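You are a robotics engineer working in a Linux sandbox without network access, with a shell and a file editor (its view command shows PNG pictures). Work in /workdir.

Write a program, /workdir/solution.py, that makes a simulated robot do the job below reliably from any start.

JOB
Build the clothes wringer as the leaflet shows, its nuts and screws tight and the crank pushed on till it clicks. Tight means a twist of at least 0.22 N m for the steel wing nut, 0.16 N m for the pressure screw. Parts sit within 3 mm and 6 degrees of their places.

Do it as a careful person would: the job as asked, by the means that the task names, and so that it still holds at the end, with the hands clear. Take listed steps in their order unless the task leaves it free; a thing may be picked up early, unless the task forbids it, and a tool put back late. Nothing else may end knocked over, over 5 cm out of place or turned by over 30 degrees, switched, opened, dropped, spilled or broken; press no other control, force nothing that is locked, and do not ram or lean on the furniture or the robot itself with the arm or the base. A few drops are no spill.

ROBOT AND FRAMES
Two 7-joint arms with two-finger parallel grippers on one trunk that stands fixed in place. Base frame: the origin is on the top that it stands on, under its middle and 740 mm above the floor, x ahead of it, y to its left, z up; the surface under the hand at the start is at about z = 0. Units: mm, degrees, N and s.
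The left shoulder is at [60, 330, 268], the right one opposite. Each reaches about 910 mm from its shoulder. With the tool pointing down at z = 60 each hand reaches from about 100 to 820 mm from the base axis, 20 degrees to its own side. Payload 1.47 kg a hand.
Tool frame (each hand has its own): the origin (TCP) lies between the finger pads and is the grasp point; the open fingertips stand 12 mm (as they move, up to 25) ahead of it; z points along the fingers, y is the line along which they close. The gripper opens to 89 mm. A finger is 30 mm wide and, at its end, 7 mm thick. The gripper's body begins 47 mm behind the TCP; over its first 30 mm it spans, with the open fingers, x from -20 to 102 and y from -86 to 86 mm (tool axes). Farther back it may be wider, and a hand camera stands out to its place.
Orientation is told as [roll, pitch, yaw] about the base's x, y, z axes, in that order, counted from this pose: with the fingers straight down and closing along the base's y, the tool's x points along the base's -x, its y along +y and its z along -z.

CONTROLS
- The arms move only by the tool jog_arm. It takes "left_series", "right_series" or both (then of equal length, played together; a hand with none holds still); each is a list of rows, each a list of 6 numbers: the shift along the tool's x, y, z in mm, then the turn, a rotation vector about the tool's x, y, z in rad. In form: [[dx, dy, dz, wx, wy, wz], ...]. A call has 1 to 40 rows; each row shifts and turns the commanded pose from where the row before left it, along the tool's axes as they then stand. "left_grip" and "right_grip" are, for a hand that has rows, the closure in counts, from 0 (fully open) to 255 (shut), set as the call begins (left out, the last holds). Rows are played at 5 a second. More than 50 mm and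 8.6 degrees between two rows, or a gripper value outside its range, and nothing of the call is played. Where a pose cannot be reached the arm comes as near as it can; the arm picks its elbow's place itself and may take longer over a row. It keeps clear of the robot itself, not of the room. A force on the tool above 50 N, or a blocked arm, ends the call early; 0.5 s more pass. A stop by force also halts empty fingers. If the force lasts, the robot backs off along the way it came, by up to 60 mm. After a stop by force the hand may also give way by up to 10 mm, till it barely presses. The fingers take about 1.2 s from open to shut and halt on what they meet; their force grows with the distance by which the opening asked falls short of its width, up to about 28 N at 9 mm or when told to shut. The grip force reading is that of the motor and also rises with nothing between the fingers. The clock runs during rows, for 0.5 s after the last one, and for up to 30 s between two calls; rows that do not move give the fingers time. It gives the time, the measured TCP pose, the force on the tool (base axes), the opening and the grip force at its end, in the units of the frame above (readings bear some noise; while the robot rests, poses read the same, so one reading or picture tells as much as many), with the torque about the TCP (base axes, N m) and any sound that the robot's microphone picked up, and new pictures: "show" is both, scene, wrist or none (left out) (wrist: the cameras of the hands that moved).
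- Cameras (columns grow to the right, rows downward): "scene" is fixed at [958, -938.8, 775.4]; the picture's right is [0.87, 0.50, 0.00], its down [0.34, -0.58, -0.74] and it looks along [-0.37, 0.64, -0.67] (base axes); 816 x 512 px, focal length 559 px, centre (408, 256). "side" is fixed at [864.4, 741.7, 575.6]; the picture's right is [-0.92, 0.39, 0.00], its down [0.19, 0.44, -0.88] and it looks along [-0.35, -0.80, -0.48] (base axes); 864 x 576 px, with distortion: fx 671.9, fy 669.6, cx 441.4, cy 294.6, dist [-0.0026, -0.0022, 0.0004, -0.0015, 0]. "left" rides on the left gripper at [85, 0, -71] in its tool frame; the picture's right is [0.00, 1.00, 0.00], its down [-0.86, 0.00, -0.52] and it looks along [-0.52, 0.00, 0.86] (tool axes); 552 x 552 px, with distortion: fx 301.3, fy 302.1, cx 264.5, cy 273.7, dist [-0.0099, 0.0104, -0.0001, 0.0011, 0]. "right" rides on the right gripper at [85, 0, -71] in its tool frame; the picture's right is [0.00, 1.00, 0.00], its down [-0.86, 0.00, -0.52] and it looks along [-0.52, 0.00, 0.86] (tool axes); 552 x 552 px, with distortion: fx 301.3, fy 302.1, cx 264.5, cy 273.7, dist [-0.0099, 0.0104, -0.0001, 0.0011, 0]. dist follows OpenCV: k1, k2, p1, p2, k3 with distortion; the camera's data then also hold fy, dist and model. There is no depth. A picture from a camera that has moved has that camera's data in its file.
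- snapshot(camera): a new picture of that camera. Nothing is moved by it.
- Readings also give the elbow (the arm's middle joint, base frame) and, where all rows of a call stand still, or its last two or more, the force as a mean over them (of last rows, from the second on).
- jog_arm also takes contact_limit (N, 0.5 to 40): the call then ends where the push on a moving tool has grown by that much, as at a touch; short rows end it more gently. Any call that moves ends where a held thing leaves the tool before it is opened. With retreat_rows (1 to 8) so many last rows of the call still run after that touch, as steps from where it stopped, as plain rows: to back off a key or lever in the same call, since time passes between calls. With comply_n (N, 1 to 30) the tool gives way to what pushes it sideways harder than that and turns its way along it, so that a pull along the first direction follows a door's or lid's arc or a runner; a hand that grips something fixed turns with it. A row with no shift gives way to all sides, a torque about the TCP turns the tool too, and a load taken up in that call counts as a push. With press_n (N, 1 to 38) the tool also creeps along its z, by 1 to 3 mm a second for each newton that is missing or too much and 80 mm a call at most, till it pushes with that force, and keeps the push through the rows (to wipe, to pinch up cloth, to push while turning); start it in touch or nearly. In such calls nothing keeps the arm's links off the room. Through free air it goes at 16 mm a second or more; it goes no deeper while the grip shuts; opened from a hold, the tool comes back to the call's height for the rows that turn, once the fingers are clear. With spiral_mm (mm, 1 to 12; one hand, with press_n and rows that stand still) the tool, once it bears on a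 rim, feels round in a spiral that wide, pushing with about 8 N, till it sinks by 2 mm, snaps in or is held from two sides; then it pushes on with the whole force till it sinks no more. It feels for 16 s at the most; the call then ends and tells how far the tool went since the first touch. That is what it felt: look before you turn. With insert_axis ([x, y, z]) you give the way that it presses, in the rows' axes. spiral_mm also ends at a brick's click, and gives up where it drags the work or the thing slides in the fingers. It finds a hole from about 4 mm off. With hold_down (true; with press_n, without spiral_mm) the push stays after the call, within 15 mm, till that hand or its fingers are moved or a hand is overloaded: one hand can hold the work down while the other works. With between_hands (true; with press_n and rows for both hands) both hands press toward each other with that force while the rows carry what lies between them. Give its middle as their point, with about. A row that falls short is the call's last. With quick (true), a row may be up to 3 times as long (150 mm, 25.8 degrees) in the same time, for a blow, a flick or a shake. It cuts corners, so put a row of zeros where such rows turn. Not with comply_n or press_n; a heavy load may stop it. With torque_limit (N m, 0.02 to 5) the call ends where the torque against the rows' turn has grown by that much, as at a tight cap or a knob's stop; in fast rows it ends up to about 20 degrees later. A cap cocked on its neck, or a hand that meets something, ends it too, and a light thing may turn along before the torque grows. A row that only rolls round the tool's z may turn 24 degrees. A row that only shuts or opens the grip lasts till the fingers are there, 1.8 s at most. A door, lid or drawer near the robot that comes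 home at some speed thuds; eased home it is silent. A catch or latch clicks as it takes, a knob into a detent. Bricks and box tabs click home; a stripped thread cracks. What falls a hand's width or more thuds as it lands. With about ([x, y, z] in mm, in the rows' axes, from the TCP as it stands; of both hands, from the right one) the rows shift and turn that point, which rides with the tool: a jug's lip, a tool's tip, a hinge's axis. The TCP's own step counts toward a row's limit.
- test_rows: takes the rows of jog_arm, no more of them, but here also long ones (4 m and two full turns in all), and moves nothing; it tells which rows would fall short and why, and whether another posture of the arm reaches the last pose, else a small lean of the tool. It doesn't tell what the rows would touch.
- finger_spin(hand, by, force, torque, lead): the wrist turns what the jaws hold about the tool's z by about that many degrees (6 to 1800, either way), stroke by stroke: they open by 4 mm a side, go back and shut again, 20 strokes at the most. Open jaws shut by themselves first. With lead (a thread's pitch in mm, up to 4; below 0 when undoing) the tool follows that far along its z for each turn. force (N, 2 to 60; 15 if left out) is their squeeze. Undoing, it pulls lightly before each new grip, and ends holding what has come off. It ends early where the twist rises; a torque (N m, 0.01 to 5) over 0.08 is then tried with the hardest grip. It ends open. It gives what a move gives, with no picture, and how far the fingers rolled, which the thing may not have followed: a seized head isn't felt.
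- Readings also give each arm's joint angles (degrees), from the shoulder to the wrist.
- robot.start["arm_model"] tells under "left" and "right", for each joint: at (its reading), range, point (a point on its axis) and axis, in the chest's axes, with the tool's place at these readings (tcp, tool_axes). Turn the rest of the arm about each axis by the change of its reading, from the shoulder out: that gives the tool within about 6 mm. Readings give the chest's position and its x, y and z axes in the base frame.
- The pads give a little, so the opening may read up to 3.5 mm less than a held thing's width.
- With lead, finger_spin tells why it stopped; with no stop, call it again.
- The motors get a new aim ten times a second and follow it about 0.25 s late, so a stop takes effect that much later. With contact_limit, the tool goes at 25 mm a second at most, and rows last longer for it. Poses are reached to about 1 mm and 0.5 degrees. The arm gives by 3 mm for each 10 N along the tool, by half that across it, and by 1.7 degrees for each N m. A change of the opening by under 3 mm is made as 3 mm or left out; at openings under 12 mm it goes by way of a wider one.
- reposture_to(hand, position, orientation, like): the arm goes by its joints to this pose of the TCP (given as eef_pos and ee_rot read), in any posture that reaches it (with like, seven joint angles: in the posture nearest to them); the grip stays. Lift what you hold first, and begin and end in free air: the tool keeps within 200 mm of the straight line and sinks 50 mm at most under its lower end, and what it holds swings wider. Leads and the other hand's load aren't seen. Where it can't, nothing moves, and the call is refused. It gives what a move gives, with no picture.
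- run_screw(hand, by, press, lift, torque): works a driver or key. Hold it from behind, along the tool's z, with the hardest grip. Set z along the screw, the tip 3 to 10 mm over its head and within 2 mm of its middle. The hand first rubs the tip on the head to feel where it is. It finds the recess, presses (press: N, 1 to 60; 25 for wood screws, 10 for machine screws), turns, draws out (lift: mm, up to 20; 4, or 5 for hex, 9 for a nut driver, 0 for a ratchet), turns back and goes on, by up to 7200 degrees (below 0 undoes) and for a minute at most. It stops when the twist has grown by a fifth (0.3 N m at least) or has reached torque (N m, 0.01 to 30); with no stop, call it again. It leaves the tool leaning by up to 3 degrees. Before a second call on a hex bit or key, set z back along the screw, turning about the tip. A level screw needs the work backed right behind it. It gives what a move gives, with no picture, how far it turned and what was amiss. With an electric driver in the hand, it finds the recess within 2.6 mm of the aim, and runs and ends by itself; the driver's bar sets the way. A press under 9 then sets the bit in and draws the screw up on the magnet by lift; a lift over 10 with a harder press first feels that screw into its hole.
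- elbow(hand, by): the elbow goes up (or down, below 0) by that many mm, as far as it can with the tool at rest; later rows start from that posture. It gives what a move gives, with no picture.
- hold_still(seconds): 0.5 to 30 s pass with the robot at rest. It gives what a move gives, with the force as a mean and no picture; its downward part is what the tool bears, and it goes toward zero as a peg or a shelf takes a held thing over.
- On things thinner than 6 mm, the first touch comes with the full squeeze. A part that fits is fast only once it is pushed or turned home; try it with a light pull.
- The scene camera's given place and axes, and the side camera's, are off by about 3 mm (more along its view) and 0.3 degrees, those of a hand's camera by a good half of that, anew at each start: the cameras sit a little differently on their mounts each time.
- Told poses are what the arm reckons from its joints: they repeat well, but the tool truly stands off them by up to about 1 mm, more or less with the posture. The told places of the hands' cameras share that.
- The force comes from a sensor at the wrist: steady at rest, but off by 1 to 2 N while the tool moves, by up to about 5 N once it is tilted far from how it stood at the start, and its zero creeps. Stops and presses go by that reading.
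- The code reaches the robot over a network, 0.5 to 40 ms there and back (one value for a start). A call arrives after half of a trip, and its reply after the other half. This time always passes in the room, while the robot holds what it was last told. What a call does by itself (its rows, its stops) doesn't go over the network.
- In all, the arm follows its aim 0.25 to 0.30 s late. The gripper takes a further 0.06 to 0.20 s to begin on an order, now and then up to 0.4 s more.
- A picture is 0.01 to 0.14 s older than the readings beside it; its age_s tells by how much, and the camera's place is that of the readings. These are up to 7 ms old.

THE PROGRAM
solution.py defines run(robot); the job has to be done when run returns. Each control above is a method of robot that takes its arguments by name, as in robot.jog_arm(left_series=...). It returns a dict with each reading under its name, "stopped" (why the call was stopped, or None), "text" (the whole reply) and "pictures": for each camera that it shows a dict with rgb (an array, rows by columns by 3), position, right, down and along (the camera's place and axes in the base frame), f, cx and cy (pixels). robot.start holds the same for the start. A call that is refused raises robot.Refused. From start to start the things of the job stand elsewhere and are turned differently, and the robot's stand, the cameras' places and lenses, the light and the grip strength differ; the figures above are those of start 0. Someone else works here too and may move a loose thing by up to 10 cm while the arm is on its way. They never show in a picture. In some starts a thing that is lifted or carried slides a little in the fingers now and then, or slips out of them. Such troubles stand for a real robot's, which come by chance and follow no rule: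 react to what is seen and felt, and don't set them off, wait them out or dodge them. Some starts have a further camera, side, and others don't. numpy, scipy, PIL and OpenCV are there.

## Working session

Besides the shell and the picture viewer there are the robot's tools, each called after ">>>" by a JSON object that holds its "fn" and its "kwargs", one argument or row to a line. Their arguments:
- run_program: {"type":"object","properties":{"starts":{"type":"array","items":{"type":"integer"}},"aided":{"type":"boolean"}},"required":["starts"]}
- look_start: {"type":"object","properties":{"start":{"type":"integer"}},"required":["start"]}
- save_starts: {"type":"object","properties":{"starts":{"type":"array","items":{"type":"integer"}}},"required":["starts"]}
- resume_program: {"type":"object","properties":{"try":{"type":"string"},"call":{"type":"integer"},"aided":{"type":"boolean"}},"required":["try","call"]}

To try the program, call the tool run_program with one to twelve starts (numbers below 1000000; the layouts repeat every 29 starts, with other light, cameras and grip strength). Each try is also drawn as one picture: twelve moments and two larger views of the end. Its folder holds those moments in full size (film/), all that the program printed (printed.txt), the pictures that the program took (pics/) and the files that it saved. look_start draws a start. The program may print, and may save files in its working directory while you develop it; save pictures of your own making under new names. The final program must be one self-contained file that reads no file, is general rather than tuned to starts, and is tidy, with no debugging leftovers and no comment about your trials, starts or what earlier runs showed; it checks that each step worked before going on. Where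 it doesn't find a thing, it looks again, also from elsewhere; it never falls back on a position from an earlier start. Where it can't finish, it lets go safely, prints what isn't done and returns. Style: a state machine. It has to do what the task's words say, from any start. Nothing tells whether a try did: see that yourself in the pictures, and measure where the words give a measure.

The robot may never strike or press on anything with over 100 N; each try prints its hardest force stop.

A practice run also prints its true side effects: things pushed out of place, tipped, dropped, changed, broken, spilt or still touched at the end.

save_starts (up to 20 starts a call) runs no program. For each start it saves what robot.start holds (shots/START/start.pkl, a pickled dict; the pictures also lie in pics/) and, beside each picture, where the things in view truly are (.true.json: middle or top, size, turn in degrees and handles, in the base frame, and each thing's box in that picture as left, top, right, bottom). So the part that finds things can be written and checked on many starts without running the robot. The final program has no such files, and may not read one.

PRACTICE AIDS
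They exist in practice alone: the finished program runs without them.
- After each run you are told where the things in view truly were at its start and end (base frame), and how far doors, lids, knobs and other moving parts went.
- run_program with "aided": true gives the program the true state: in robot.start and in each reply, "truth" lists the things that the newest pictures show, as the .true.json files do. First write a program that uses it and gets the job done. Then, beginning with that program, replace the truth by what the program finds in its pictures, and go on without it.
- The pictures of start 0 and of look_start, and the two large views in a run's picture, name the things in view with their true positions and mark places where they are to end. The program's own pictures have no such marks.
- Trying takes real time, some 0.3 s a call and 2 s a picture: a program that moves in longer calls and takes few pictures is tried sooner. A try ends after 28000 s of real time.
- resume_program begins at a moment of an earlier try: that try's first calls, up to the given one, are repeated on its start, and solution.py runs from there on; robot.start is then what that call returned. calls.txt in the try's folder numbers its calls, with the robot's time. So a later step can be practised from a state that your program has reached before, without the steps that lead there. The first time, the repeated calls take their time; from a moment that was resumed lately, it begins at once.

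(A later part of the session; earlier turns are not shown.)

```bash
cd /workdir/dev; cat lg.sh; awk '/choose: crank $/{p=1} p' ../runs/018_start6/log.txt | grep -v "^   #.*CONTACT" | cut -c1-175 | head -150
```

```text
#!/bin/bash
# lg.sh RUN FROM TO [all]
awk -v a=$2 -v b=$3 '/^\[[0-9]+ t=/{n=substr($1,2)+0} n>=a && n<=b' /workdir/runs/$1/log.txt | grep -vE "CONTACT${4:+|^    fit}" | sed -E 's/ r=[0-9]+//; s/  +/ /g; s/want \[[^]]*\]//; s/np.float64//; s/array//g; s/\[ /[/g; s/ \]/]/g' | cut -c1-170
[118 t=237 r=1079] choose: crank 
[118 t=237 r=1079] approach: crank ('right', array([ 0.  , 18.72, 22.1 ]), 1.1, 24.0, 0.0, True, 74)
    fit v120 crank d [-0.54 -0.47  0.18  0.12 -0.26  0.66] like 0.67
    fit v120 crank d [-0.4  -0.41  0.06 -0.14 -0.9   0.63] like 0.67
    fit v120 crank d [-0.06  0.04  0.01  0.02 -0.03  0.09] like 0.68
    fit v122 crank d [ 0.32 -0.26  0.55 -0.26  0.29  0.25] like 0.56
    fit v122 crank d [ 0.14 -0.14  0.35 -0.35 -0.25  0.09] like 0.56
    fit v122 crank d [ 0.03  0.02  0.02  0.01 -0.02 -0.01] like 0.56
[122 t=243 r=1108] take: crank 
[125 t=249 r=1142] carry: crank (10.6, array([ 0.6 , -0.4 , -1.6 ,  0.06,  0.07,  0.03]))
    fit v127 crank d [-0.58  0.37 -1.04 -0.44  0.09 -0.16] like 0.44
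    fit v127 crank d [-0.37  0.64  2.13 -3.44  1.54  0.14] like 0.46
    fit v127 frame d [-0.29  0.05 -0.01 -0.01 -0.02 -0.09] like 0.39
    fit v129 crank d [-0.19  0.47 -1.16 -0.46  0.14 -0.07] like 0.46
    fit v129 crank d [ 0.32  0.01  2.57 -1.95  1.94  0.42] like 0.49
    fit v129 frame d [ 0.31  0.24  0.29 -0.   -0.02  0.06] like 0.33
          t259 h 14.2/15.0 off [0.4 0.1 0. ] want [0. 0. 0.] F [-0.1 -0.2 -0.2] T [ 0.01 -0.01  0.04] 
          t260 h 12.6/13.8 off [ 0.4 -0.6  0. ] want [0. 0. 0.] F [ 0.1 -0.1 -0. ] T [ 0.    0.01 -0.  ] 
          t261 h 11.4/12.6 off [-0.1 -0.1  0. ] want [0. 0. 0.] F [ 0.2 -0.4  0.3] T [-0.04  0.04  0.06] 
[132 t=261 r=1217] insert: crank 
     STOP t262 h 9.9/9.7 off [-0.8  0.6  0. ] want [0. 0. 0.] F [-0.1 -0.4  0.5] T [-0.01 -0.03 -0.02] 
          t264 h 9.9/8.8 off [-0.8  0.4  0. ] want [0. 0. 0.] F [-0.1 -0.1  2.3] T [-0.05 -0.07  0.01] 
          t265 h 9.7/7.7 off [-0.3  0.4  0. ] want [0. 0. 0.] F [-0.5  0.1  3.5] T [-0.06 -0.09 -0.  ] 
[135 t=265 r=1246] try_beside: crank 
          t266 h 14.1/14.2 off [ 0.  -0.1  0. ] want [0. 0. 0.] F [ 0.1 -0.1 -0.1] T [ 0.02 -0.03  0.  ] 
          t267 h 14.4/14.1 off [-0.6 -0.2  0. ] want [-1.1 -0.5  0. ] F [-0.1 -0.1 -0.2] T [ 0.02 -0.03 -0.02] 
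          t268 h 13.8/12.9 off [-1.5 -0.6  0. ] want [-1.1 -0.5  0. ] F [-0.  -0.1 -0.2] T [ 0.03 -0.02  0.  ] 
          t270 h 12.2/11.7 off [-0.7 -0.5  0. ] want [-1.1 -0.5  0. ] F [-0.2  0.1  0.1] T [-0.02  0.02 -0.02] 
[139 t=270 r=1273] insert: crank 
     STOP t271 h 9.7/9.6 off [-1.3 -0.4  0. ] want [-1.1 -0.5  0. ] F [-0.1 -0.2 -0.1] T [ 0.02 -0.02 -0.01] 
          t272 h 9.6/8.6 off [-1.8 -0.8  0. ] want [-1.1 -0.5  0. ] F [0.1 0.1 1.1] T [-0.   -0.06  0.03] 
          t274 h 9.4/7.5 off [-1.7 -0.8  0. ] want [-1.1 -0.5  0. ] F [ 0.  -0.1  3. ] T [-0.02 -0.11  0.03] 
[142 t=274 r=1301] try_beside: crank 
          t275 h 13.7/13.9 off [-0.8 -0.3  0. ] want [-1.1 -0.5  0. ] F [ 0.1 -0.1 -0.2] T [ 0.03 -0.03  0.02] 
    fit v144 crank d [-0.05  0.17 -0.21 -0.02  0.09 -0.04] like 0.47
    fit v144 crank d [ 0.43 -0.26  4.3  -2.37  1.53  0.45] like 0.49
          t276 h 14.0/13.8 off [ 0.6 -0.6  0. ] want [ 0.  -0.8  0. ] F [ 0.1 -0.1  0. ] T [-0.01  0.    0.03] 
          t278 h 13.0/12.6 off [-0.3 -0.7  0. ] want [ 0.  -0.8  0. ] F [ 0.5  0.  -0.1] T [ 0.01 -0.    0.04] 
          t279 h 11.2/11.4 off [ 0.3 -0.7  0. ] want [ 0.  -0.8  0. ] F [ 0.3 -0.3 -0. ] T [-0.   -0.01  0.07] 
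[147 t=279 r=1330] insert: crank 
     STOP t280 h 9.5/9.2 off [-0.5 -1.   0. ] want [ 0.  -0.8  0. ] F [-0.  -0.6  0.5] T [ 0.01 -0.04  0.01] 
          t282 h 9.4/8.4 off [-0.6 -1.   0. ] want [ 0.  -0.8  0. ] F [0.2 0.  1.4] T [ 0.01 -0.11  0.03] 
          t283 h 9.3/7.3 off [-0.7 -1.   0. ] want [ 0.  -0.8  0. ] F [-0.1 -0.5  3. ] T [ 0.01 -0.15  0.01] 
[150 t=283 r=1358] try_beside: crank 
          t284 h 14.3/13.8 off [-0.7 -0.7  0. ] want [ 0.  -0.8  0. ] F [-0.1 -0.1 -0.2] T [ 0.02 -0.02 -0.01] 
          t285 h 13.3/13.7 off [ 0.7 -0.6  0. ] want [ 0.8 -0.3  0. ] F [ 0.1  0.1 -0.5] T [ 0.04 -0.05 -0.01] 
          t286 h 13.3/12.5 off [ 0.7 -0.6  0. ] want [ 0.8 -0.3  0. ] F [ 0.1  0.  -0.5] T [ 0.03 -0.04 -0.02] 
          t287 h 12.0/11.3 off [ 1.1 -0.3  0. ] want [ 0.8 -0.3  0. ] F [ 0.1  0.2 -0.1] T [ 0.   -0.   -0.03] 
[154 t=287 r=1384] insert: crank 
          t289 h 7.1/6.3 off [0.8 0.1 0. ] want [ 0.8 -0.3  0. ] F [0.7 0.2 1.9] T [-0.02 -0.09  0.04] 
          t290 h 7.0/6.0 off [0.8 0.1 0. ] want [ 0.8 -0.3  0. ] F [0.6 0.2 2. ] T [-0.02 -0.1   0.03] 
          t292 h 6.9/4.9 off [0.8 0.2 0. ] want [ 0.8 -0.3  0. ] F [1.  1.5 3.8] T [-0.01 -0.13  0.07] 
[157 t=292 r=1416] try_beside: crank 
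          t293 h 11.2/11.4 off [ 0.5 -0.5  0. ] want [ 0.8 -0.3  0. ] F [ 0.2 -0.  -0. ] T [-0.    0.    0.02] 
          t294 h 11.7/11.3 off [0.2 1.  0. ] want [-0.1  1.4 -0. ] F [ 0.1  0.1 -0.2] T [ 0.02 -0.03  0.01] 
          t295 h 10.7/10.1 off [-0.3  1.4  0. ] want [-0.1  1.4 -0. ] F [-0.1 -0.2 -0. ] T [0.   0.01 0.01] 
          t296 h 9.7/8.9 off [-0.8  2.   0. ] want [-0.1  1.4 -0. ] F [-0.1  0.1 -0.1] T [ 0.   -0.   -0.01] 
[161 t=296 r=1441] insert: crank 
          t298 h 8.8/6.9 off [-0.7  1.3  0. ] want [-0.1  1.4 -0. ] F [-0.2  0.2  2.5] T [-0.01 -0.13  0.01] 
          t299 h 8.8/6.9 off [-0.7  1.3  0. ] want [-0.1  1.4 -0. ] F [-0.2  0.2  2.5] T [-0.01 -0.12  0.  ] 
          t300 h 8.8/6.6 off [-0.5  1.2  0. ] want [-0.1  1.4 -0. ] F [-1.   0.6  3.2] T [-0.02 -0.13 -0.01] 
[164 t=300 r=1468] try_beside: crank 
          t302 h 13.4/13.3 off [0.6 1.6 0. ] want [-0.1  1.4 -0. ] F [ 0.1 -0.  -0.1] T [ 0.01 -0.    0.02] 
    fit v166 crank d [-0.    0.17 -0.2  -0.02  0.09  0.04] like 0.45
    fit v166 crank d [ 0.55 -0.41  3.93 -1.8   1.68  0.68] like 0.48
          t303 h 13.6/13.2 off [-1.5  0.8  0. ] want [-1.7  0.8 -0. ] F [ 0.2  0.  -0.2] T [ 0.02 -0.02  0.  ] 
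          t304 h 12.0/12.0 off [-1.3  0.3  0. ] want [-1.7  0.8 -0. ] F [ 0.   0.2 -0.1] T [ 0.02 -0.02 -0.04] 
          t305 h 11.1/10.8 off [-1.7  0.8  0. ] want [-1.7  0.8 -0. ] F [ 0.  -0.  -0.3] T [ 0.03 -0.03  0.01] 
[169 t=305 r=1494] insert: crank 
     STOP t307 h 8.8/8.4 off [-2.   0.6  0. ] want [-1.7  0.8 -0. ] F [-0.6 -0.   0.7] T [-0.01 -0.02 -0.08] 
          t308 h 8.9/7.7 off [-2.6  0.8  0. ] want [-1.7  0.8 -0. ] F [-0.1  0.1  0.7] T [ 0.04 -0.13  0.03] 
          t309 h 8.7/6.6 off [-2.1  0.6  0. ] want [-1.7  0.8 -0. ] F [-0.5  0.8  3.8] T [-0.02 -0.13 -0.03] 
[172 t=309 r=1521] try_beside: crank 
          t310 h 13.4/13.2 off [-1.8  0.9  0. ] want [-1.7  0.8 -0. ] F [-0.   0.2 -0.1] T [ 0.01 -0.   -0.02] 
          t312 h 13.5/13.1 off [-1.3  1.8  0. ] want [-1.1  2.  -0. ] F [ 0.   0.2 -0.2] T [ 0.03 -0.03 -0.02] 
          t313 h 12.8/11.9 off [-0.4  2.   0. ] want [-1.1  2.  -0. ] F [ 0.  -0.  -0.3] T [ 0.01 -0.03 -0.01] 
          t314 h 11.1/10.7 off [-1.6  2.   0. ] want [-1.1  2.  -0. ] F [-0.1 -0.  -0.1] T [ 0.01 -0.   -0.01] 
[176 t=314 r=1545] insert: crank 
     STOP t316 h 8.6/8.1 off [-0.3  2.2  0. ] want [-1.1  2.  -0. ] F [0.1 0.8 2.5] T [-0.   -0.04 -0.05] 
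          t317 h 8.7/7.5 off [-0.5  2.5  0. ] want [-1.1  2.  -0. ] F [-0.1 -0.1  0.4] T [-0.   -0.02 -0.03] 
          t318 h 8.3/6.4 off [-1.6  2.2  0. ] want [-1.1  2.  -0. ] F [0.6 1.7 3.3] T [-0.04 -0.09  0.03] 
[179 t=318 r=1573] try_beside: crank 
          t319 h 13.3/12.8 off [-1.4  1.5  0. ] want [-1.1  2.  -0. ] F [-0.1 -0.  -0.2] T [ 0.02 -0.03 -0.01] 
          t320 h 12.6/12.7 off [-0.3  1.7  0. ] want [0.1 2.  0. ] F [-0.1 -0.1 -0.1] T [ 0.   -0.   -0.01] 
          t322 h 12.1/11.5 off [0.6 1.8 0. ] want [0.1 2.  0. ] F [-0.3 -0.1  0. ] T [ 0.   -0.   -0.02] 
          t323 h 10.2/10.3 off [-0.5  2.   0. ] want [0.1 2.  0. ] F [-0.1 -0.  -0.1] T [ 0.01  0.01 -0.02] 
[183 t=323 r=1596] insert: crank 
          t324 h 7.2/6.3 off [0.1 1.5 0. ] want [0.1 2.  0. ] F [ 0.5 -0.2  0.6] T [-0.   -0.06  0.03] 
          t326 h 7.0/4.3 off [0.1 1.8 0. ] want [0.1 2.  0. ] F [ 1.2 -1.6  3.7] T [-0.1  -0.12  0.01] 
          t327 h 6.9/4.3 off [0.1 1.7 0. ] want [0.1 2.  0. ] F [ 1.3 -1.6  3.7] T [-0.1  -0.12  0.01] 
          t328 h 6.9/4.3 off [0.1 1.7 0. ] want [0.1 1.8 0. ] F [ 1.3 -1.6  3.6] T [-0.09 -0.11  0.03] 
          t329 h 6.8/3.7 off [-0.1  1.5  0. ] want [0.2 1.6 0. ] F [ 1.3 -0.4  4.7] T [-0.08 -0.15  0.05] 
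          t330 h 6.7/2.6 off [-0.1  1.5  0. ] want [0.1 1.6 0. ] F [ 1.2 -0.4  4.7] T [-0.1  -0.14  0.07] 
          t332 h 6.4/1.5 off [0.1 1.5 0. ] want [0.1 1.6 0. ] F [ 1.  -1.   6.2] T [-0.14 -0.18  0.02] 
          t333 h 6.2/0.4 off [0.5 1.4 0. ] want [0.1 1.5 0. ] F [3.2 0.9 8.6] T [-0.16 -0.28  0.11] 
[191 t=333 r=1656] try_beside: crank 
          t334 h 11.6/10.7 off [0.7 2.5 0. ] want [0.1 1.5 0. ] F [0.2 0.1 0.1] T [ 0.   -0.    0.04] 
Setback: the crank does not go in
[192 t=334 r=1662] recover: crank 
[195 t=338 r=1681] carry: crank (11.0, array([-0.1 , -0.8 , -1.8 ,  0.07, -0.07,  0.07]))
    fit v199 crank d [-0.17  0.23 -0.21  0.01  0.1  -0.02] like 0.52
    fit v199 crank d [-0.03  0.11 -1.25  1.43  0.72  0.17] like 0.53
    fit v199 frame d [-0.2   0.1   0.15 -0.02  0.02  0.02] like 0.40
    fit v201 crank d [-0.03 -0.11  0.06  0.12 -0.05  0.15] like 0.48
    fit v201 crank d [ 0.52 -0.68  4.09 -1.73  1.1   0.77] like 0.50
    fit v201 frame d [-0.05  0.23  0.16 -0.01  0.01 -0.04] like 0.34
          t347 h 15.9/15.0 off [ 0.5 -0.5  0. ] want [0. 0. 0.] F [ 0.2  0.3 -0.1] T [0. 0. 0.] 
          t348 h 14.7/13.8 off [0.2 0.7 0. ] want [0. 0. 0.] F [0.2 0.2 0.2] T [-0.04  0.04 -0.01] 
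          t350 h 13.6/12.6 off [-0.5  0.2  0. ] want [0. 0. 0.] F [0.2 0.3 0.3] T [-0.05  0.06  0.  ] 
[204 t=350 r=1727] insert: crank 
          t352 h 7.8/6.6 off [ 0.2 -0.6  0. ] want [0. 0. 0.] F [0.3 0.2 0.3] T [ 0.   -0.01  0.03] 
          t353 h 7.0/4.6 off [-0.1  0.2  0. ] want [0. 0. 0.] F [2.3 0.6 3.6] T [-0.05 -0.15  0.08] 
          t354 h 7.0/4.6 off [-0.1  0.2  0. ] want [0. 0. 0.] F [2.4 0.8 3.8] T [-0.05 -0.14  0.09] 
          t355 h 6.8/4.6 off [-0.   0.3  0. ] want [0.1 0.1 0. ] F [1.1 0.2 2.8] T [-0.05 -0.08  0.01] 
          t356 h 6.7/3.7 off [0.  0.3 0. ] want [0.1 0.1 0. ] F [2.2 0.5 4.2] T [-0.07 -0.18  0.04] 
          t358 h 6.7/2.6 off [0.  0.3 0. ] want [0.3 0.1 0. ] F [1.2 0.9 5. ] T [-0.08 -0.18  0.03] 
          t359 h 6.6/1.5 off [-0.   0.2  0. ] want [0.2 0.2 0. ] F [1.7 1.7 7.2] T [-0.07 -0.26  0.05] 
[211 t=359 r=1768] try_beside: crank 
          t360 h 12.1/11.1 off [ 0.8 -0.4  0. ] want [0.2 0.2 0. ] F [ 0.4  0.2 -0.4] T [ 0.02 -0.04  0.01] 
          t361 h 12.0/11.0 off [ 1.  -0.1  0. ] want [ 1.1  0.1 -0. ] F [ 0.4  0.2 -0.4] T [ 0.02 -0.04  0.05] 
          t362 h 11.0/9.8 off [2.1 0.1 0. ] want [ 1.1  0.1 -0. ] F [ 0.1  0.1 -0.3] T [ 0.02 -0.04  0.02] 
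          t364 h 9.6/8.6 off [0.9 0.1 0. ] want [ 1.1  0.1 -0. ] F [-0.1  0.3 -0.3] T [ 0.01 -0.02  0.  ] 
[215 t=364 r=1784] insert: crank 
          t365 h 8.3/6.6 off [1.3 0.4 0. ] want [ 1.1  0.1 -0. ] F [ 0.1  0.4 -0.2] T [ 0.01 -0.03 -0.01] 
          t366 h 6.7/4.6 off [0.8 0.1 0. ] want [ 1.1  0.1 -0. ] F [0.3 0.8 1.5] T [-0.01 -0.07  0.01] 
          t367 h 6.7/4.6 off [0.9 0.1 0. ] want [ 1.1  0.1 -0. ] F [0.3 0.8 1.8] T [-0.02 -0.08 -0.  ] 
          t369 h 6.7/4.5 off [0.9 0.1 0. ] want [ 1.1  0.1 -0. ] F [0.4 0.8 1.8] T [-0.02 -0.07 -0.  ] 
          t370 h 6.6/3.4 off [0.8 0.1 0. ] want [ 1.1  0.1 -0. ] F [0.9 2.1 4. ] T [-0.04 -0.1   0.05] 
          t371 h 6.6/2.3 off [0.9 0.1 0. ] want [ 1.   0.3 -0. ] F [0.7 1.4 5.7] T [-0.09 -0.13  0.03] 
          t372 h 6.2/1.2 off [1.  0.2 0. ] want [ 1.   0.3 -0. ] F [2.5 1.9 7.7] T [-0.11 -0.23  0.05] 
[222 t=372 r=1827] try_beside: crank 
          t373 h 12.0/10.7 off [1.5 0.5 0. ] want [ 1.   0.3 -0. ] F [ 0.   0.2 -0.2] T [ 0.01 -0.03 -0.01] 
    fit v224 crank d [ 0.21  0.08 -0.16  0.02  0.13 -0.02] like 0.50
    fit v224 crank d [ 0.76 -0.61  3.81 -1.27  2.07  0.67] like 0.54
          t375 h 11.6/10.6 off [0.5 1.7 0. ] want [-0.1  1.4  0. ] F [ 0.2  0.1 -0.1] T [-0.    0.    0.02] 
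          t376 h 10.6/9.4 off [-0.2  1.2  0. ] want [-0.1  1.4  0. ] F [0.  0.1 0. ] T [-0.02  0.04 -0.  ] 
          t377 h 9.2/8.2 off [0.3 1.3 0. ] want [-0.1  1.4  0. ] F [0.  0.2 0.1] T [-0.03  0.04  0.  ] 
[227 t=377 r=1851] insert: crank 
          t378 h 8.0/6.2 off [-0.8  2.   0. ] want [-0.1  1.4  0. ] F [ 0.8 -0.2  1.8] T [-0.11  0.02  0.05] 
          t380 h 8.1/6.2 off [-0.8  2.   0. ] want [-0.1  1.4  0. ] F [ 0.8 -0.6  2.3] T [-0.11  0.01  0.03] 
          t381 h 7.8/5.8 off [-0.8  1.8  0. ] want [-0.4  1.4  0. ] F [1.5 0.7 4. ] T [-0.11 -0.07  0.08] 
[230 t=381 r=1875] try_beside: crank 
          t382 h 13.0/12.3 off [-0.1  1.2  0. ] want [-0.4  1.4  0. ] F [ 0.2  0.  -0.1] T [ 0.01 -0.01  0.03] 
          t383 h 13.2/12.2 off [1.4 0.8 0. ] want [ 0.9  1.4 -0. ] F [ 0.   0.2 -0.1] T [-0.01  0.   -0.01] 
          t384 h 11.5/11.0 off [0.4 1.4 0. ] want [ 0.9  1.4 -0. ] F [ 0.2  0.3 -0.1] T [-0.01  0.   -0.  ] 
          t385 h 10.9/9.8 off [1.4 1.4 0. ] want [ 0.9  1.4 -0. ] F [ 0.2  0.2 -0. ] T [0.01 0.01 0.02] 
[234 t=385 r=1901] insert: crank 
          t387 h 7.4/6.8 off [0.3 1.7 0. ] want [ 0.9  1.4 -0. ] F [ 0.1  0.4 -0.2] T [ 0.   -0.   -0.01] 
          t388 h 6.4/4.8 off [0.7 0.9 0. ] want [ 0.9  1.4 -0. ] F [1.1 0.1 1.3] T [-0.02 -0.07  0.04] 
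     STOP t390 h 5.9/4.8 off [1.1 1.5 0. ] want [ 0.9  1.4 -0. ] F [0.8 0.1 0.1] T [-0.   -0.02 -0.01] 
```

```bash
cd /workdir/dev; ./lg.sh 018_start6 238 300 | grep -v "fit v.* d .*like 0.[0-3]" | head -70; echo; ./lg.sh 018_start26 243 285 x | head -60; echo;  ./lg.sh 018_start4 178 200
```

```text
[242 t=395] try_beside: crank 
 t397 h 11.3/10.1 off [1.3 1.2 0.]  F [0.2 0.4 -0.1] T [-0. -0.01 -0.01] 
 t398 h 11.9/10.0 off [2.7 0.2 0.]  F [0.3 0.3 0.] T [-0.03 0.02 -0.02] 
 t399 h 10.2/8.8 off [1.6 0.2 0.]  F [0.3 0.6 -0.] T [-0.03 0.03 -0.01] 
 t400 h 8.5/7.6 off [1.9 0.4 0.]  F [0.1 0.5 0.2] T [-0.03 0.03 -0.03] 
[246 t=400] insert: crank 
 t401 h 8.3/6.6 off [2.7 -0.8 0.]  F [0.3 0.5 0.] T [-0.02 0.03 0.01] 
 t403 h 5.9/4.6 off [1.7 0.6 0.]  F [0.5 0.5 0.1] T [-0.03 0.03 -0.01] 
 STOP t404 h 5.8/4.6 off [1.9 0.5 0.]  F [0.6 0.1 -0.] T [-0.03 0.02 0.06] 
 t405 h 5.6/4.6 off [2.3 0.4 0.]  F [0.2 1.4 0.9] T [-0.02 0.04 0.06] 
 t406 h 4.8/3.6 off [2. 0.2 0.]  F [1.1 2.3 1.2] T [0.01 -0.02 0.09] 
 t407 h 3.3/2.5 off [2.6 0.3 0.]  F [0.2 0.9 0.2] T [0. -0. -0.01] 
 t409 h 0.9/0.0 off [2.2 0.2 0.]  F [0.3 0.6 -0.2] T [0.01 -0.01 0.01] 
[253 t=409] let_go: crank 
[255 t=412] check: crank 
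 INSPECT crank like 0.43 [-2.94 0.05 -0.1 11.98 -0.29 3.11]
Setback: the crank is not to be seen in its place
[261 t=422] recover: crank 
[263 t=425] search: crank 
 took in [] missing ['crank']
[265 t=429] choose: crank 
[265 t=429] search: crank 
 took in [] missing ['crank']
[267 t=434] choose: crank 
[267 t=434] search: crank 
 took in [] missing ['crank']
[269 t=438] choose: crank 
[269 t=438] search: crank 
 took in [] missing ['crank']
[274 t=447] choose: crank 
[274 t=447] search: crank 
 took in [] missing ['crank']
[277 t=456] choose: crank 
[277 t=456] search: crank 
 took in [] missing ['crank']
[281 t=462] choose: crank 
[281 t=462] search: crank 
 took in [('spring', 0.62, [671.0, -211.0, 4.0])] missing ['crank']
[283 t=467] choose: crank 
[283 t=467] search: crank 
 took in [] missing ['crank']
[285 t=475] choose: crank 
[285 t=475] search: crank 
 took in [] missing ['crank']
[288 t=483] choose: crank 
[288 t=483] search: crank 
 took in [] missing ['crank']
[291 t=491] choose: crank 
[291 t=491] search: crank 
No crank is to be found that can be taken.
[291 t=491] finish: crank 
Not done: crank
END ('finish', 'crank') calls 292 t 494.4 real 2313

[243 t=475] take: crank 
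[246 t=481] carry: crank (11.2, ([0.5 , 0.8 , -1.3 , -0.08, 0.01, -0.03]))
 elbow {'hand': 'right', 'by': 25.63257869237816} -> [47.8, -244.0, 553.0]
 t493 h 15.7/15.0 off [1.2 0.1 0.]  F [-0.1 0.2 0.] T [-0.01 0.03 -0.04] 
 t494 h 14.6/13.8 off [0.5 -0.6 0.]  F [-0.1 0.1 0.1] T [-0.01 0.03 -0.05] 
 t496 h 13.0/12.6 off [-0.8 0.5 0.]  F [-0. -0. 0.1] T [-0.02 0.02 -0.02] 
[254 t=496] insert: crank 
 t498 h 8.3/6.6 off [-0.2 -0.2 0.]  F [-0.1 -0.4 2.4] T [-0.1 -0.03 -0.04] 
 t499 h 8.2/6.6 off [-0.1 -0.3 0.]  F [-0.1 -0.5 2.8] T [-0.1 -0.02 -0.03] 
[256 t=499] try_beside: crank 
 t500 h 13.1/12.7 off [0.1 -0. 0.]  F [0.1 0.1 0.1] T [-0.01 0.01 -0.04] 
 t501 h 13.0/12.6 off [-1.2 -0.5 0.]  F [0. 0. 0.] T [-0.01 0.01 -0.04] 
 t503 h 12.2/11.4 off [-0.4 -0.4 0.]  F [0. -0.1 0.1] T [-0.02 0.03 -0.02] 
 t504 h 10.4/10.2 off [-1.5 0.1 0.]  F [0.1 -0. 0.1] T [-0.02 0.01 -0.01] 
[260 t=504] insert: crank 
 STOP t505 h 8.8/8.8 off [-1.4 0.1 0.]  F [0.3 -0.7 0.9] T [-0.05 -0. -0.04] 
 t506 h 8.8/7.7 off [-1.5 0.1 0.]  F [1.7 -0.8 2.] T [-0.08 -0.06 -0.] 
 t508 h 8.6/6.6 off [-1.4 0.1 0.]  F [0.4 -0.9 2.7] T [-0.09 -0.06 -0.03] 
[263 t=508] try_beside: crank 
 t509 h 13.1/13.1 off [-2.1 0.1 0.]  F [0.1 0.1 0.2] T [-0.01 0.02 -0.02] 
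 t510 h 12.9/13.0 off [0.6 -0. 0.]  F [-0. 0.2 0.] T [-0.01 0. -0.05] 
 t512 h 12.2/11.8 off [1.6 -0.4 0.]  F [0.1 0.1 0.1] T [0. -0. -0.03] 
 t513 h 11.5/10.6 off [1.2 0.1 0.]  F [0.1 0. 0.1] T [-0.02 0.01 -0.02] 
[268 t=513] insert: crank 
 STOP t514 h 8.1/8.0 off [0.5 -0.4 0.]  F [-0.1 -0.9 2.6] T [-0.05 -0. -0.05] 
 t516 h 7.9/7.0 off [-0.4 -0.1 0.]  F [-0.1 -1.1 2.3] T [-0.1 -0.03 -0.05] 
 t517 h 8.0/5.9 off [1. -0.4 0.]  F [-1.2 -1. 3.8] T [-0.12 -0.02 -0.06] 
[271 t=517] try_beside: crank 
 t518 h 12.1/12.5 off [2. -0.1 0.]  F [-0. -0. 0.1] T [-0.02 0.02 -0.01] 
 t519 h 12.0/12.4 off [0.2 -1.9 0.]  F [0.1 -0.1 0.2] T [-0.04 0.04 -0.01] 
 t520 h 11.1/11.2 off [-0.3 -1.1 0.]  F [0.2 0. 0.2] T [-0.04 0.06 -0.03] 
 t522 h 10.3/10.0 off [-0.5 -0.8 0.]  F [0.1 0. 0.2] T [-0.03 0.02 -0.02] 
[275 t=522] insert: crank 
 t523 h 7.2/7.0 off [-0.4 -0.9 0.]  F [0.1 0.1 0.3] T [-0.05 0.06 -0.03] 
 t525 h 4.1/4.0 off [-0.3 -1.6 0.]  F [0.4 0.4 0.2] T [-0.01 0.04 0.02] 
 t527 h -0.3/-0.0 off [-0.9 -0.7 0.]  F [0.2 -0. 0.3] T [-0.03 0.03 -0.01] 
[278 t=527] let_go: crank 
[280 t=530] check: crank 
 INSPECT crank like 0.83 [-1.21 0.5 0.41 6.63 3.13 4.3]
[282 t=535] press_crank: crank 
 vice [[0.0, 0.0, 0.0], [-0.0, -0.0, -0.0]] [[0.1, -0.3, -0.4], [-0.2, 0.4, 0.4]] [[478.7, -11.7, 112.5], [466.0, -349.7, 105.3]]
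 vice [[0.0, 0.0, 0.0], [-0.0, -0.0, -0.0]] [[0.0, -0.0, 0.0], [-0.3, -0.0, -0.1]] [[478.2, -22.4, 112.4], [467.4, -327.7, 105.6]]
 vice [[-2.2, -0.0, 0.0], [2.1, -0.0, -0.0]] [[3.0, 0.3, 0.6], [-3.9, 0.3, -0.5]] [[478.6, -22.9, 112.5], [467.8, -327.7, 105.6]]
 vice [[-2.2, 0.1, 0.1], [1.8, 0.1, -0.1]] [[5.9, 0.6, 0.9], [-6.3, 0.3, -0.9]] [[478.8, -23.3, 112.6], [467.8, -327.7, 105.6]]
 vice [[-2.3, 0.1, 0.2], [2.1, 0.1, -0.2]] [[1.6, 0.1, 0.4], [-10.5, -0.4, -1.7]] [[477.5, -28.7, 113.2], [467.7, -327.6, 105.7]]
 vice [[-2.2, 0.0, 0.1], [-1.7, -0.1, -0.3]] [[2.3, 0.2, 0.3], [-7.0, -0.7, 0.1]] [[477.7, -30.7, 113.0], [467.7, -327.7, 105.7]]
 vice [[-2.2, 0.0, 0.1], [0.1, -0.1, 0.0]] [[5.6, 0.5, 0.7], [-7.0, -0.6, 0.2]] [[478.0, -30.9, 112.9], [467.7, -327.7, 105.7]]
 vice [[-2.2, 0.1, 0.1], [1.6, -0.1, 0.0]] [[8.3, 1.5, 1.4], [-9.8, 1.9, 0.9]] [[478.3, -31.0, 112.9], [467.9, -327.7, 105.6]]
 vice [[-2.2, 0.3, 0.3], [1.6, 0.4, 0.2]] [[12.3, 2.1, 1.1], [-12.0, 0.8, -1.5]] [[478.6, -31.2, 112.9], [467.9, -327.7, 105.6]]
 vice [[-2.2, 0.4, 0.2], [2.4, 0.2, -0.3]] [[14.7, 1.6, 1.2], [-16.3, 0.7, -0.5]] [[478.9, -31.3, 112.8], [467.9, -327.7, 105.6]]
 vice [[-2.2, 0.3, 0.2], [1.5, 0.1, -0.1]] [[18.5, 3.2, 2.4], [-18.5, 0.2, -1.1]] [[478.9, -31.4, 112.8], [468.0, -327.6, 105.6]]
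 vice [[-2.2, 0.6, 0.5], [2.2, 0.0, -0.2]] [[22.3, 4.5, 3.5], [-22.0, 1.0, -1.4]] [[478.9, -31.5, 112.9], [468.0, -327.7, 105.6]]
 vice [[-2.2, 0.9, 0.7], [2.4, 0.2, -0.3]] [[24.1, 3.3, 2.0], [-25.4, 2.6, 0.4]] [[478.9, -31.6, 112.9], [468.1, -327.7, 105.7]]
 #300 jog_arm ['heard: snap']
 vice [[-2.2, 0.7, 0.4], [1.7, 0.5, 0.1]] [[25.9, 2.8, 2.4], [-28.3, 0.9, -0.7]] [[478.7, -32.3, 113.2], [468.0, -327.6, 105.7]]
 vice [[4.0, 0.6, 0.5], [-4.0, 0.2, -0.1]] [[20.1, -0.5, -0.0], [-22.8, 0.1, -0.5]] [[478.6, -32.2, 113.2], [467.9, -327.7, 105.8]]
 vice [[4.0, -0.1, -0.0], [-4.0, 0.0, -0.1]] [[13.4, -1.6, -1.7], [-15.7, -1.3, 0.2]] [[477.5, -32.0, 113.4], [467.6, -327.7, 105.8]]
 vice [[4.0, -0.3, -0.3], [-4.0, -0.3, 0.0]] [[7.3, -2.9, -3.0], [-9.0, -0.5, 1.7]] [[476.7, -31.9, 113.4], [467.6, -327.7, 105.8]]
 vice [[3.3, -0.6, -0.6], [-4.0, -0.1, 0.3]] [[4.2, -1.7, -1.6], [-3.2, -1.1, 0.7]] [[476.0, -31.7, 114.0], [467.2, -327.5, 105.8]]
 vice [[10.0, 0.0, 0.0], [-10.0, -0.0, -0.0]] [[0.0, -0.0, -0.1], [-0.0, 0.1, -0.1]] [[474.8, -24.0, 115.1], [465.9, -335.6, 104.5]]

[180 t=354] carry: crank (11.2, ([-0.1 , -0.3 , -1.5 , 0.05, 0.02, -0.01]))
 elbow {'hand': 'right', 'by': 23.195800864895773} -> [30.1, -278.0, 559.9]
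 fit v183 crank d [-0.37 0.75 -2.24 -0.83 0.2 0.32] like 0.57
 fit v183 crank d [-0.16 0.55 -0.37 -1.73 0.97 0.56] like 0.57
 fit v183 frame d [-0.26 -0.02 -0.06 0.01 0.02 -0.13] like 0.30
 fit v185 crank d [-0.08 -0.1 0.17 0.04 0.03 0.04] like 0.52
 fit v185 crank d [0.22 -0.4 3.93 -2.02 1.13 0.36] like 0.52
 fit v185 frame d [-0.37 0.02 -0.16 0.02 0.1 0.01] like 0.33
 t365 h 14.1/15.0 off [0.3 -0.8 -0.]  F [0. 0. -0.1] T [0. -0. 0.01] 
 t366 h 12.9/13.8 off [-0.4 0.4 -0.]  F [-0.1 -0. -0.1] T [-0.01 0.02 0.] 
 t368 h 11.1/12.6 off [0.1 0.1 -0.]  F [-0.2 -0.1 -0.1] T [-0. 0.02 0.] 
[188 t=368] insert: crank 
 t370 h 5.8/6.6 off [0.3 -0.1 -0.]  F [0. 0.1 -0.1] T [-0.01 0.03 -0.03] 
 t371 h 3.6/4.6 off [0.2 -0.1 -0.]  F [-0.1 0.2 0.] T [-0.02 0.04 -0.03] 
 STOP t372 h 1.4/1.5 off [-0.4 0.6 -0.]  F [0. 0. -0.2] T [0. 0.01 0.] 
 t374 h 0.5/0.3 off [-0.5 0.1 -0.]  F [0.1 0.3 0.] T [-0.01 0.03 -0.01] 
 t375 h -0.8/-0.8 off [0. 0.1 -0.]  F [-0. 0.1 -0.1] T [-0.01 0.02 -0.02] 
[193 t=375] let_go: crank 
[195 t=378] check: crank 
 fit v197 crank d [0.72 -0.08 1.18 8.84 -1.21 2.85] like 0.49
 fit v197 crank d [0.57 0.1 1.29 8.76 -1.18 3.77] like 0.52
 INSPECT crank like 0.82 [0.72 -0.08 1.18 8.84 -1.21 2.85]
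[197 t=382] press_crank: crank 
 vice [[0.0, 0.0, 0.0], [-0.0, -0.0, -0.0]] [[0.7, 0.2, -0.3], [-0.3, 0.0, -0.2]] [[463.2, -37.4, 109.6], [466.5, -379.4, 106.4]]
 vice [[0.0, 0.0, 0.0], [-0.0, -0.0, -0.0]] [[-0.1, 0.1, -0.0], [0.1, -0.1, -0.0]] [[463.2, -53.7, 110.3], [466.5, -356.9, 107.0]]
 vice [[-2.2, 0.0, -0.0], [2.2, -0.0, -0.0]] [[0.9, -0.0, 0.3], [-3.5, 0.4, -0.3]] [[463.6, -55.3, 110.6], [466.6, -356.9, 107.0]]
 vice [[-2.2, -0.0, 0.1], [1.1, 0.1, -0.1]] [[0.7, -0.2, 0.4], [-4.5, -0.7, -0.9]] [[463.1, -57.6, 110.6], [466.5, -356.9, 107.0]]
 vice [[-2.2, -0.0, 0.1], [0.5, -0.1, -0.2]] [[4.6, 0.4, 0.9], [-5.8, 0.0, -1.1]] [[464.6, -57.9, 110.4], [466.5, -356.8, 107.0]]
 vice [[-2.2, 0.1, 0.2], [1.7, 0.0, -0.2]] [[6.3, 0.3, 1.3], [-8.1, -0.1, -1.7]] [[464.8, -58.4, 110.5], [466.6, -356.8, 107.1]]
 vice [[-2.2, 0.1, 0.3], [1.4, -0.0, -0.3]] [[10.3, 1.4, 2.3], [-11.1, 1.3, -0.1]] [[464.9, -58.5, 110.4], [466.8, -356.8, 107.1]]
 vice [[-2.2, 0.3, 0.5], [1.9, 0.3, -0.0]] [[13.8, 2.0, 2.2], [-13.6, 1.3, -0.6]] [[465.0, -58.6, 110.5], [466.8, -356.8, 107.1]]
 vice [[-2.2, 0.4, 0.4], [2.3, 0.3, -0.1]] [[17.8, 3.3, 3.4], [-18.1, 0.2, -2.3]] [[465.0, -58.7, 110.4], [466.6, -356.8, 107.1]]
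 vice [[-2.2, 0.7, 0.7], [2.1, 0.0, -0.5]] [[21.2, 3.6, 3.0], [-20.1, 0.5, -1.0]] [[465.0, -58.7, 110.4], [466.6, -356.9, 107.1]]
 vice [[-2.2, 0.7, 0.6], [2.8, 0.1, -0.2]] [[23.6, 3.1, 3.2], [-25.7, 1.1, -2.1]] [[465.0, -58.8, 110.3], [466.5, -356.8, 107.1]]
 #215 jog_arm ['heard: snap']
 vice [[-2.2, 0.6, 0.6], [1.3, 0.2, -0.4]] [[26.0, 3.3, 2.8], [-27.6, 1.6, -0.9]] [[464.8, -60.0, 110.8], [466.7, -356.8, 107.2]]
 vice [[4.0, 0.7, 0.6], [-4.0, 0.3, -0.2]] [[18.7, -0.6, -0.5], [-21.1, 0.0, 0.0]] [[464.4, -59.9, 110.9], [466.5, -356.9, 107.1]]
 vice [[4.0, -0.1, -0.1], [-4.0, 0.0, 0.0]] [[11.3, -1.9, -2.4], [-14.4, 0.7, 2.2]] [[463.0, -59.7, 111.1], [466.4, -356.8, 107.0]]
 vice [[4.0, -0.4, -0.5], [-4.0, 0.1, 0.4]] [[5.8, -2.5, -2.0], [-8.6, 0.1, 1.6]] [[462.6, -59.6, 111.4], [466.3, -356.8, 107.0]]
 vice [[2.6, -0.5, -0.4], [-3.9, 0.0, 0.3]] [[2.6, -1.0, -0.5], [-3.1, -0.5, 1.7]] [[461.8, -59.5, 112.3], [465.7, -356.8, 106.4]]
 vice [[10.0, 0.0, 0.0], [-10.0, -0.0, -0.0]] [[-0.1, 0.1, -0.0], [0.3, -0.1, -0.1]] [[461.0, -51.1, 113.1], [464.9, -366.0, 105.2]]
 vice [[10.0, 0.0, 0.0], [-10.0, -0.0, -0.0]] [[-0.2, 0.2, 0.0], [0.3, -0.1, -0.2]] [[460.4, -41.3, 113.2], [465.1, -375.6, 105.4]]
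```

```bash
cd /workdir/dev; cat crop.py show.py; ls ../runs/018_start6/v*.pkl | tail -14 | sed 's/.*\/v//' | tr '\n' ' '
```

```text
from lib import *
import argparse
# crop.py RUN:no,no [-s scale] [-w half] [-k kind] [-p]  : crop about the last fit of a kind
a=argparse.ArgumentParser(); a.add_argument('items',nargs='+'); a.add_argument('-s',type=float,default=3); a.add_argument('-w',type=int,default=60); a.add_argument('-c',type=int,default=3); a.add_argument('-p',action='store_true'); a.add_argument('-k'); a=a.parse_args()
ims=[]
for it in a.items:
    r,ns=it.split(':'); F=fits(r)
    for n in map(int,ns.split(',')):
        v=view(r,n); f=[f for f in F if f['no']<=n and f['kind']!='frame' and (not a.k or f['kind']==a.k)][-1]
        sh=SHAPES[f['kind']]; c=v.project(apply(f['where'],(sh.low+sh.high)/2)); im=shown(r,n,a.s,None,a.p)
        im=cv2.copyMakeBorder(im,*[int(a.w*a.s)]*4,cv2.BORDER_CONSTANT); x,y=(np.clip(c,0,551)*a.s).astype(int); im=im[y:y+int(2*a.w*a.s),x:x+int(2*a.w*a.s)].copy()
        cv2.putText(im,f'{r[4:]} {n}',(3,14),0,.5,(255,255,0),1); ims.append(im)
montage(ims,a.c,'/workdir/pics/m.png')
from lib import *
import argparse
a=argparse.ArgumentParser(); a.add_argument('items',nargs='+'); a.add_argument('-s',type=float,default=1); a.add_argument('-m',type=float); a.add_argument('-c',type=int,default=3); a.add_argument('-p',action='store_true'); a=a.parse_args()
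ims=[]
for it in a.items:
    r,ns=it.split(':')
    for n in ns.split(','): ims.append(shown(r,int(n),a.s,a.m,a.p))
montage(ims,a.c,'/workdir/pics/m.png')
0224.pkl 0257.pkl 0259.pkl 0261.pkl 0265.pkl 0267.pkl 0269.pkl 0274.pkl 0277.pkl 0281.pkl 0283.pkl 0285.pkl 0288.pkl 0291.pkl 
```

```bash
cd /workdir/dev; mkdir -p ../pics; python show.py 018_start6:127,129,201,257,259,261 -s 1.1 -c 3
```

```text
(no output)
```

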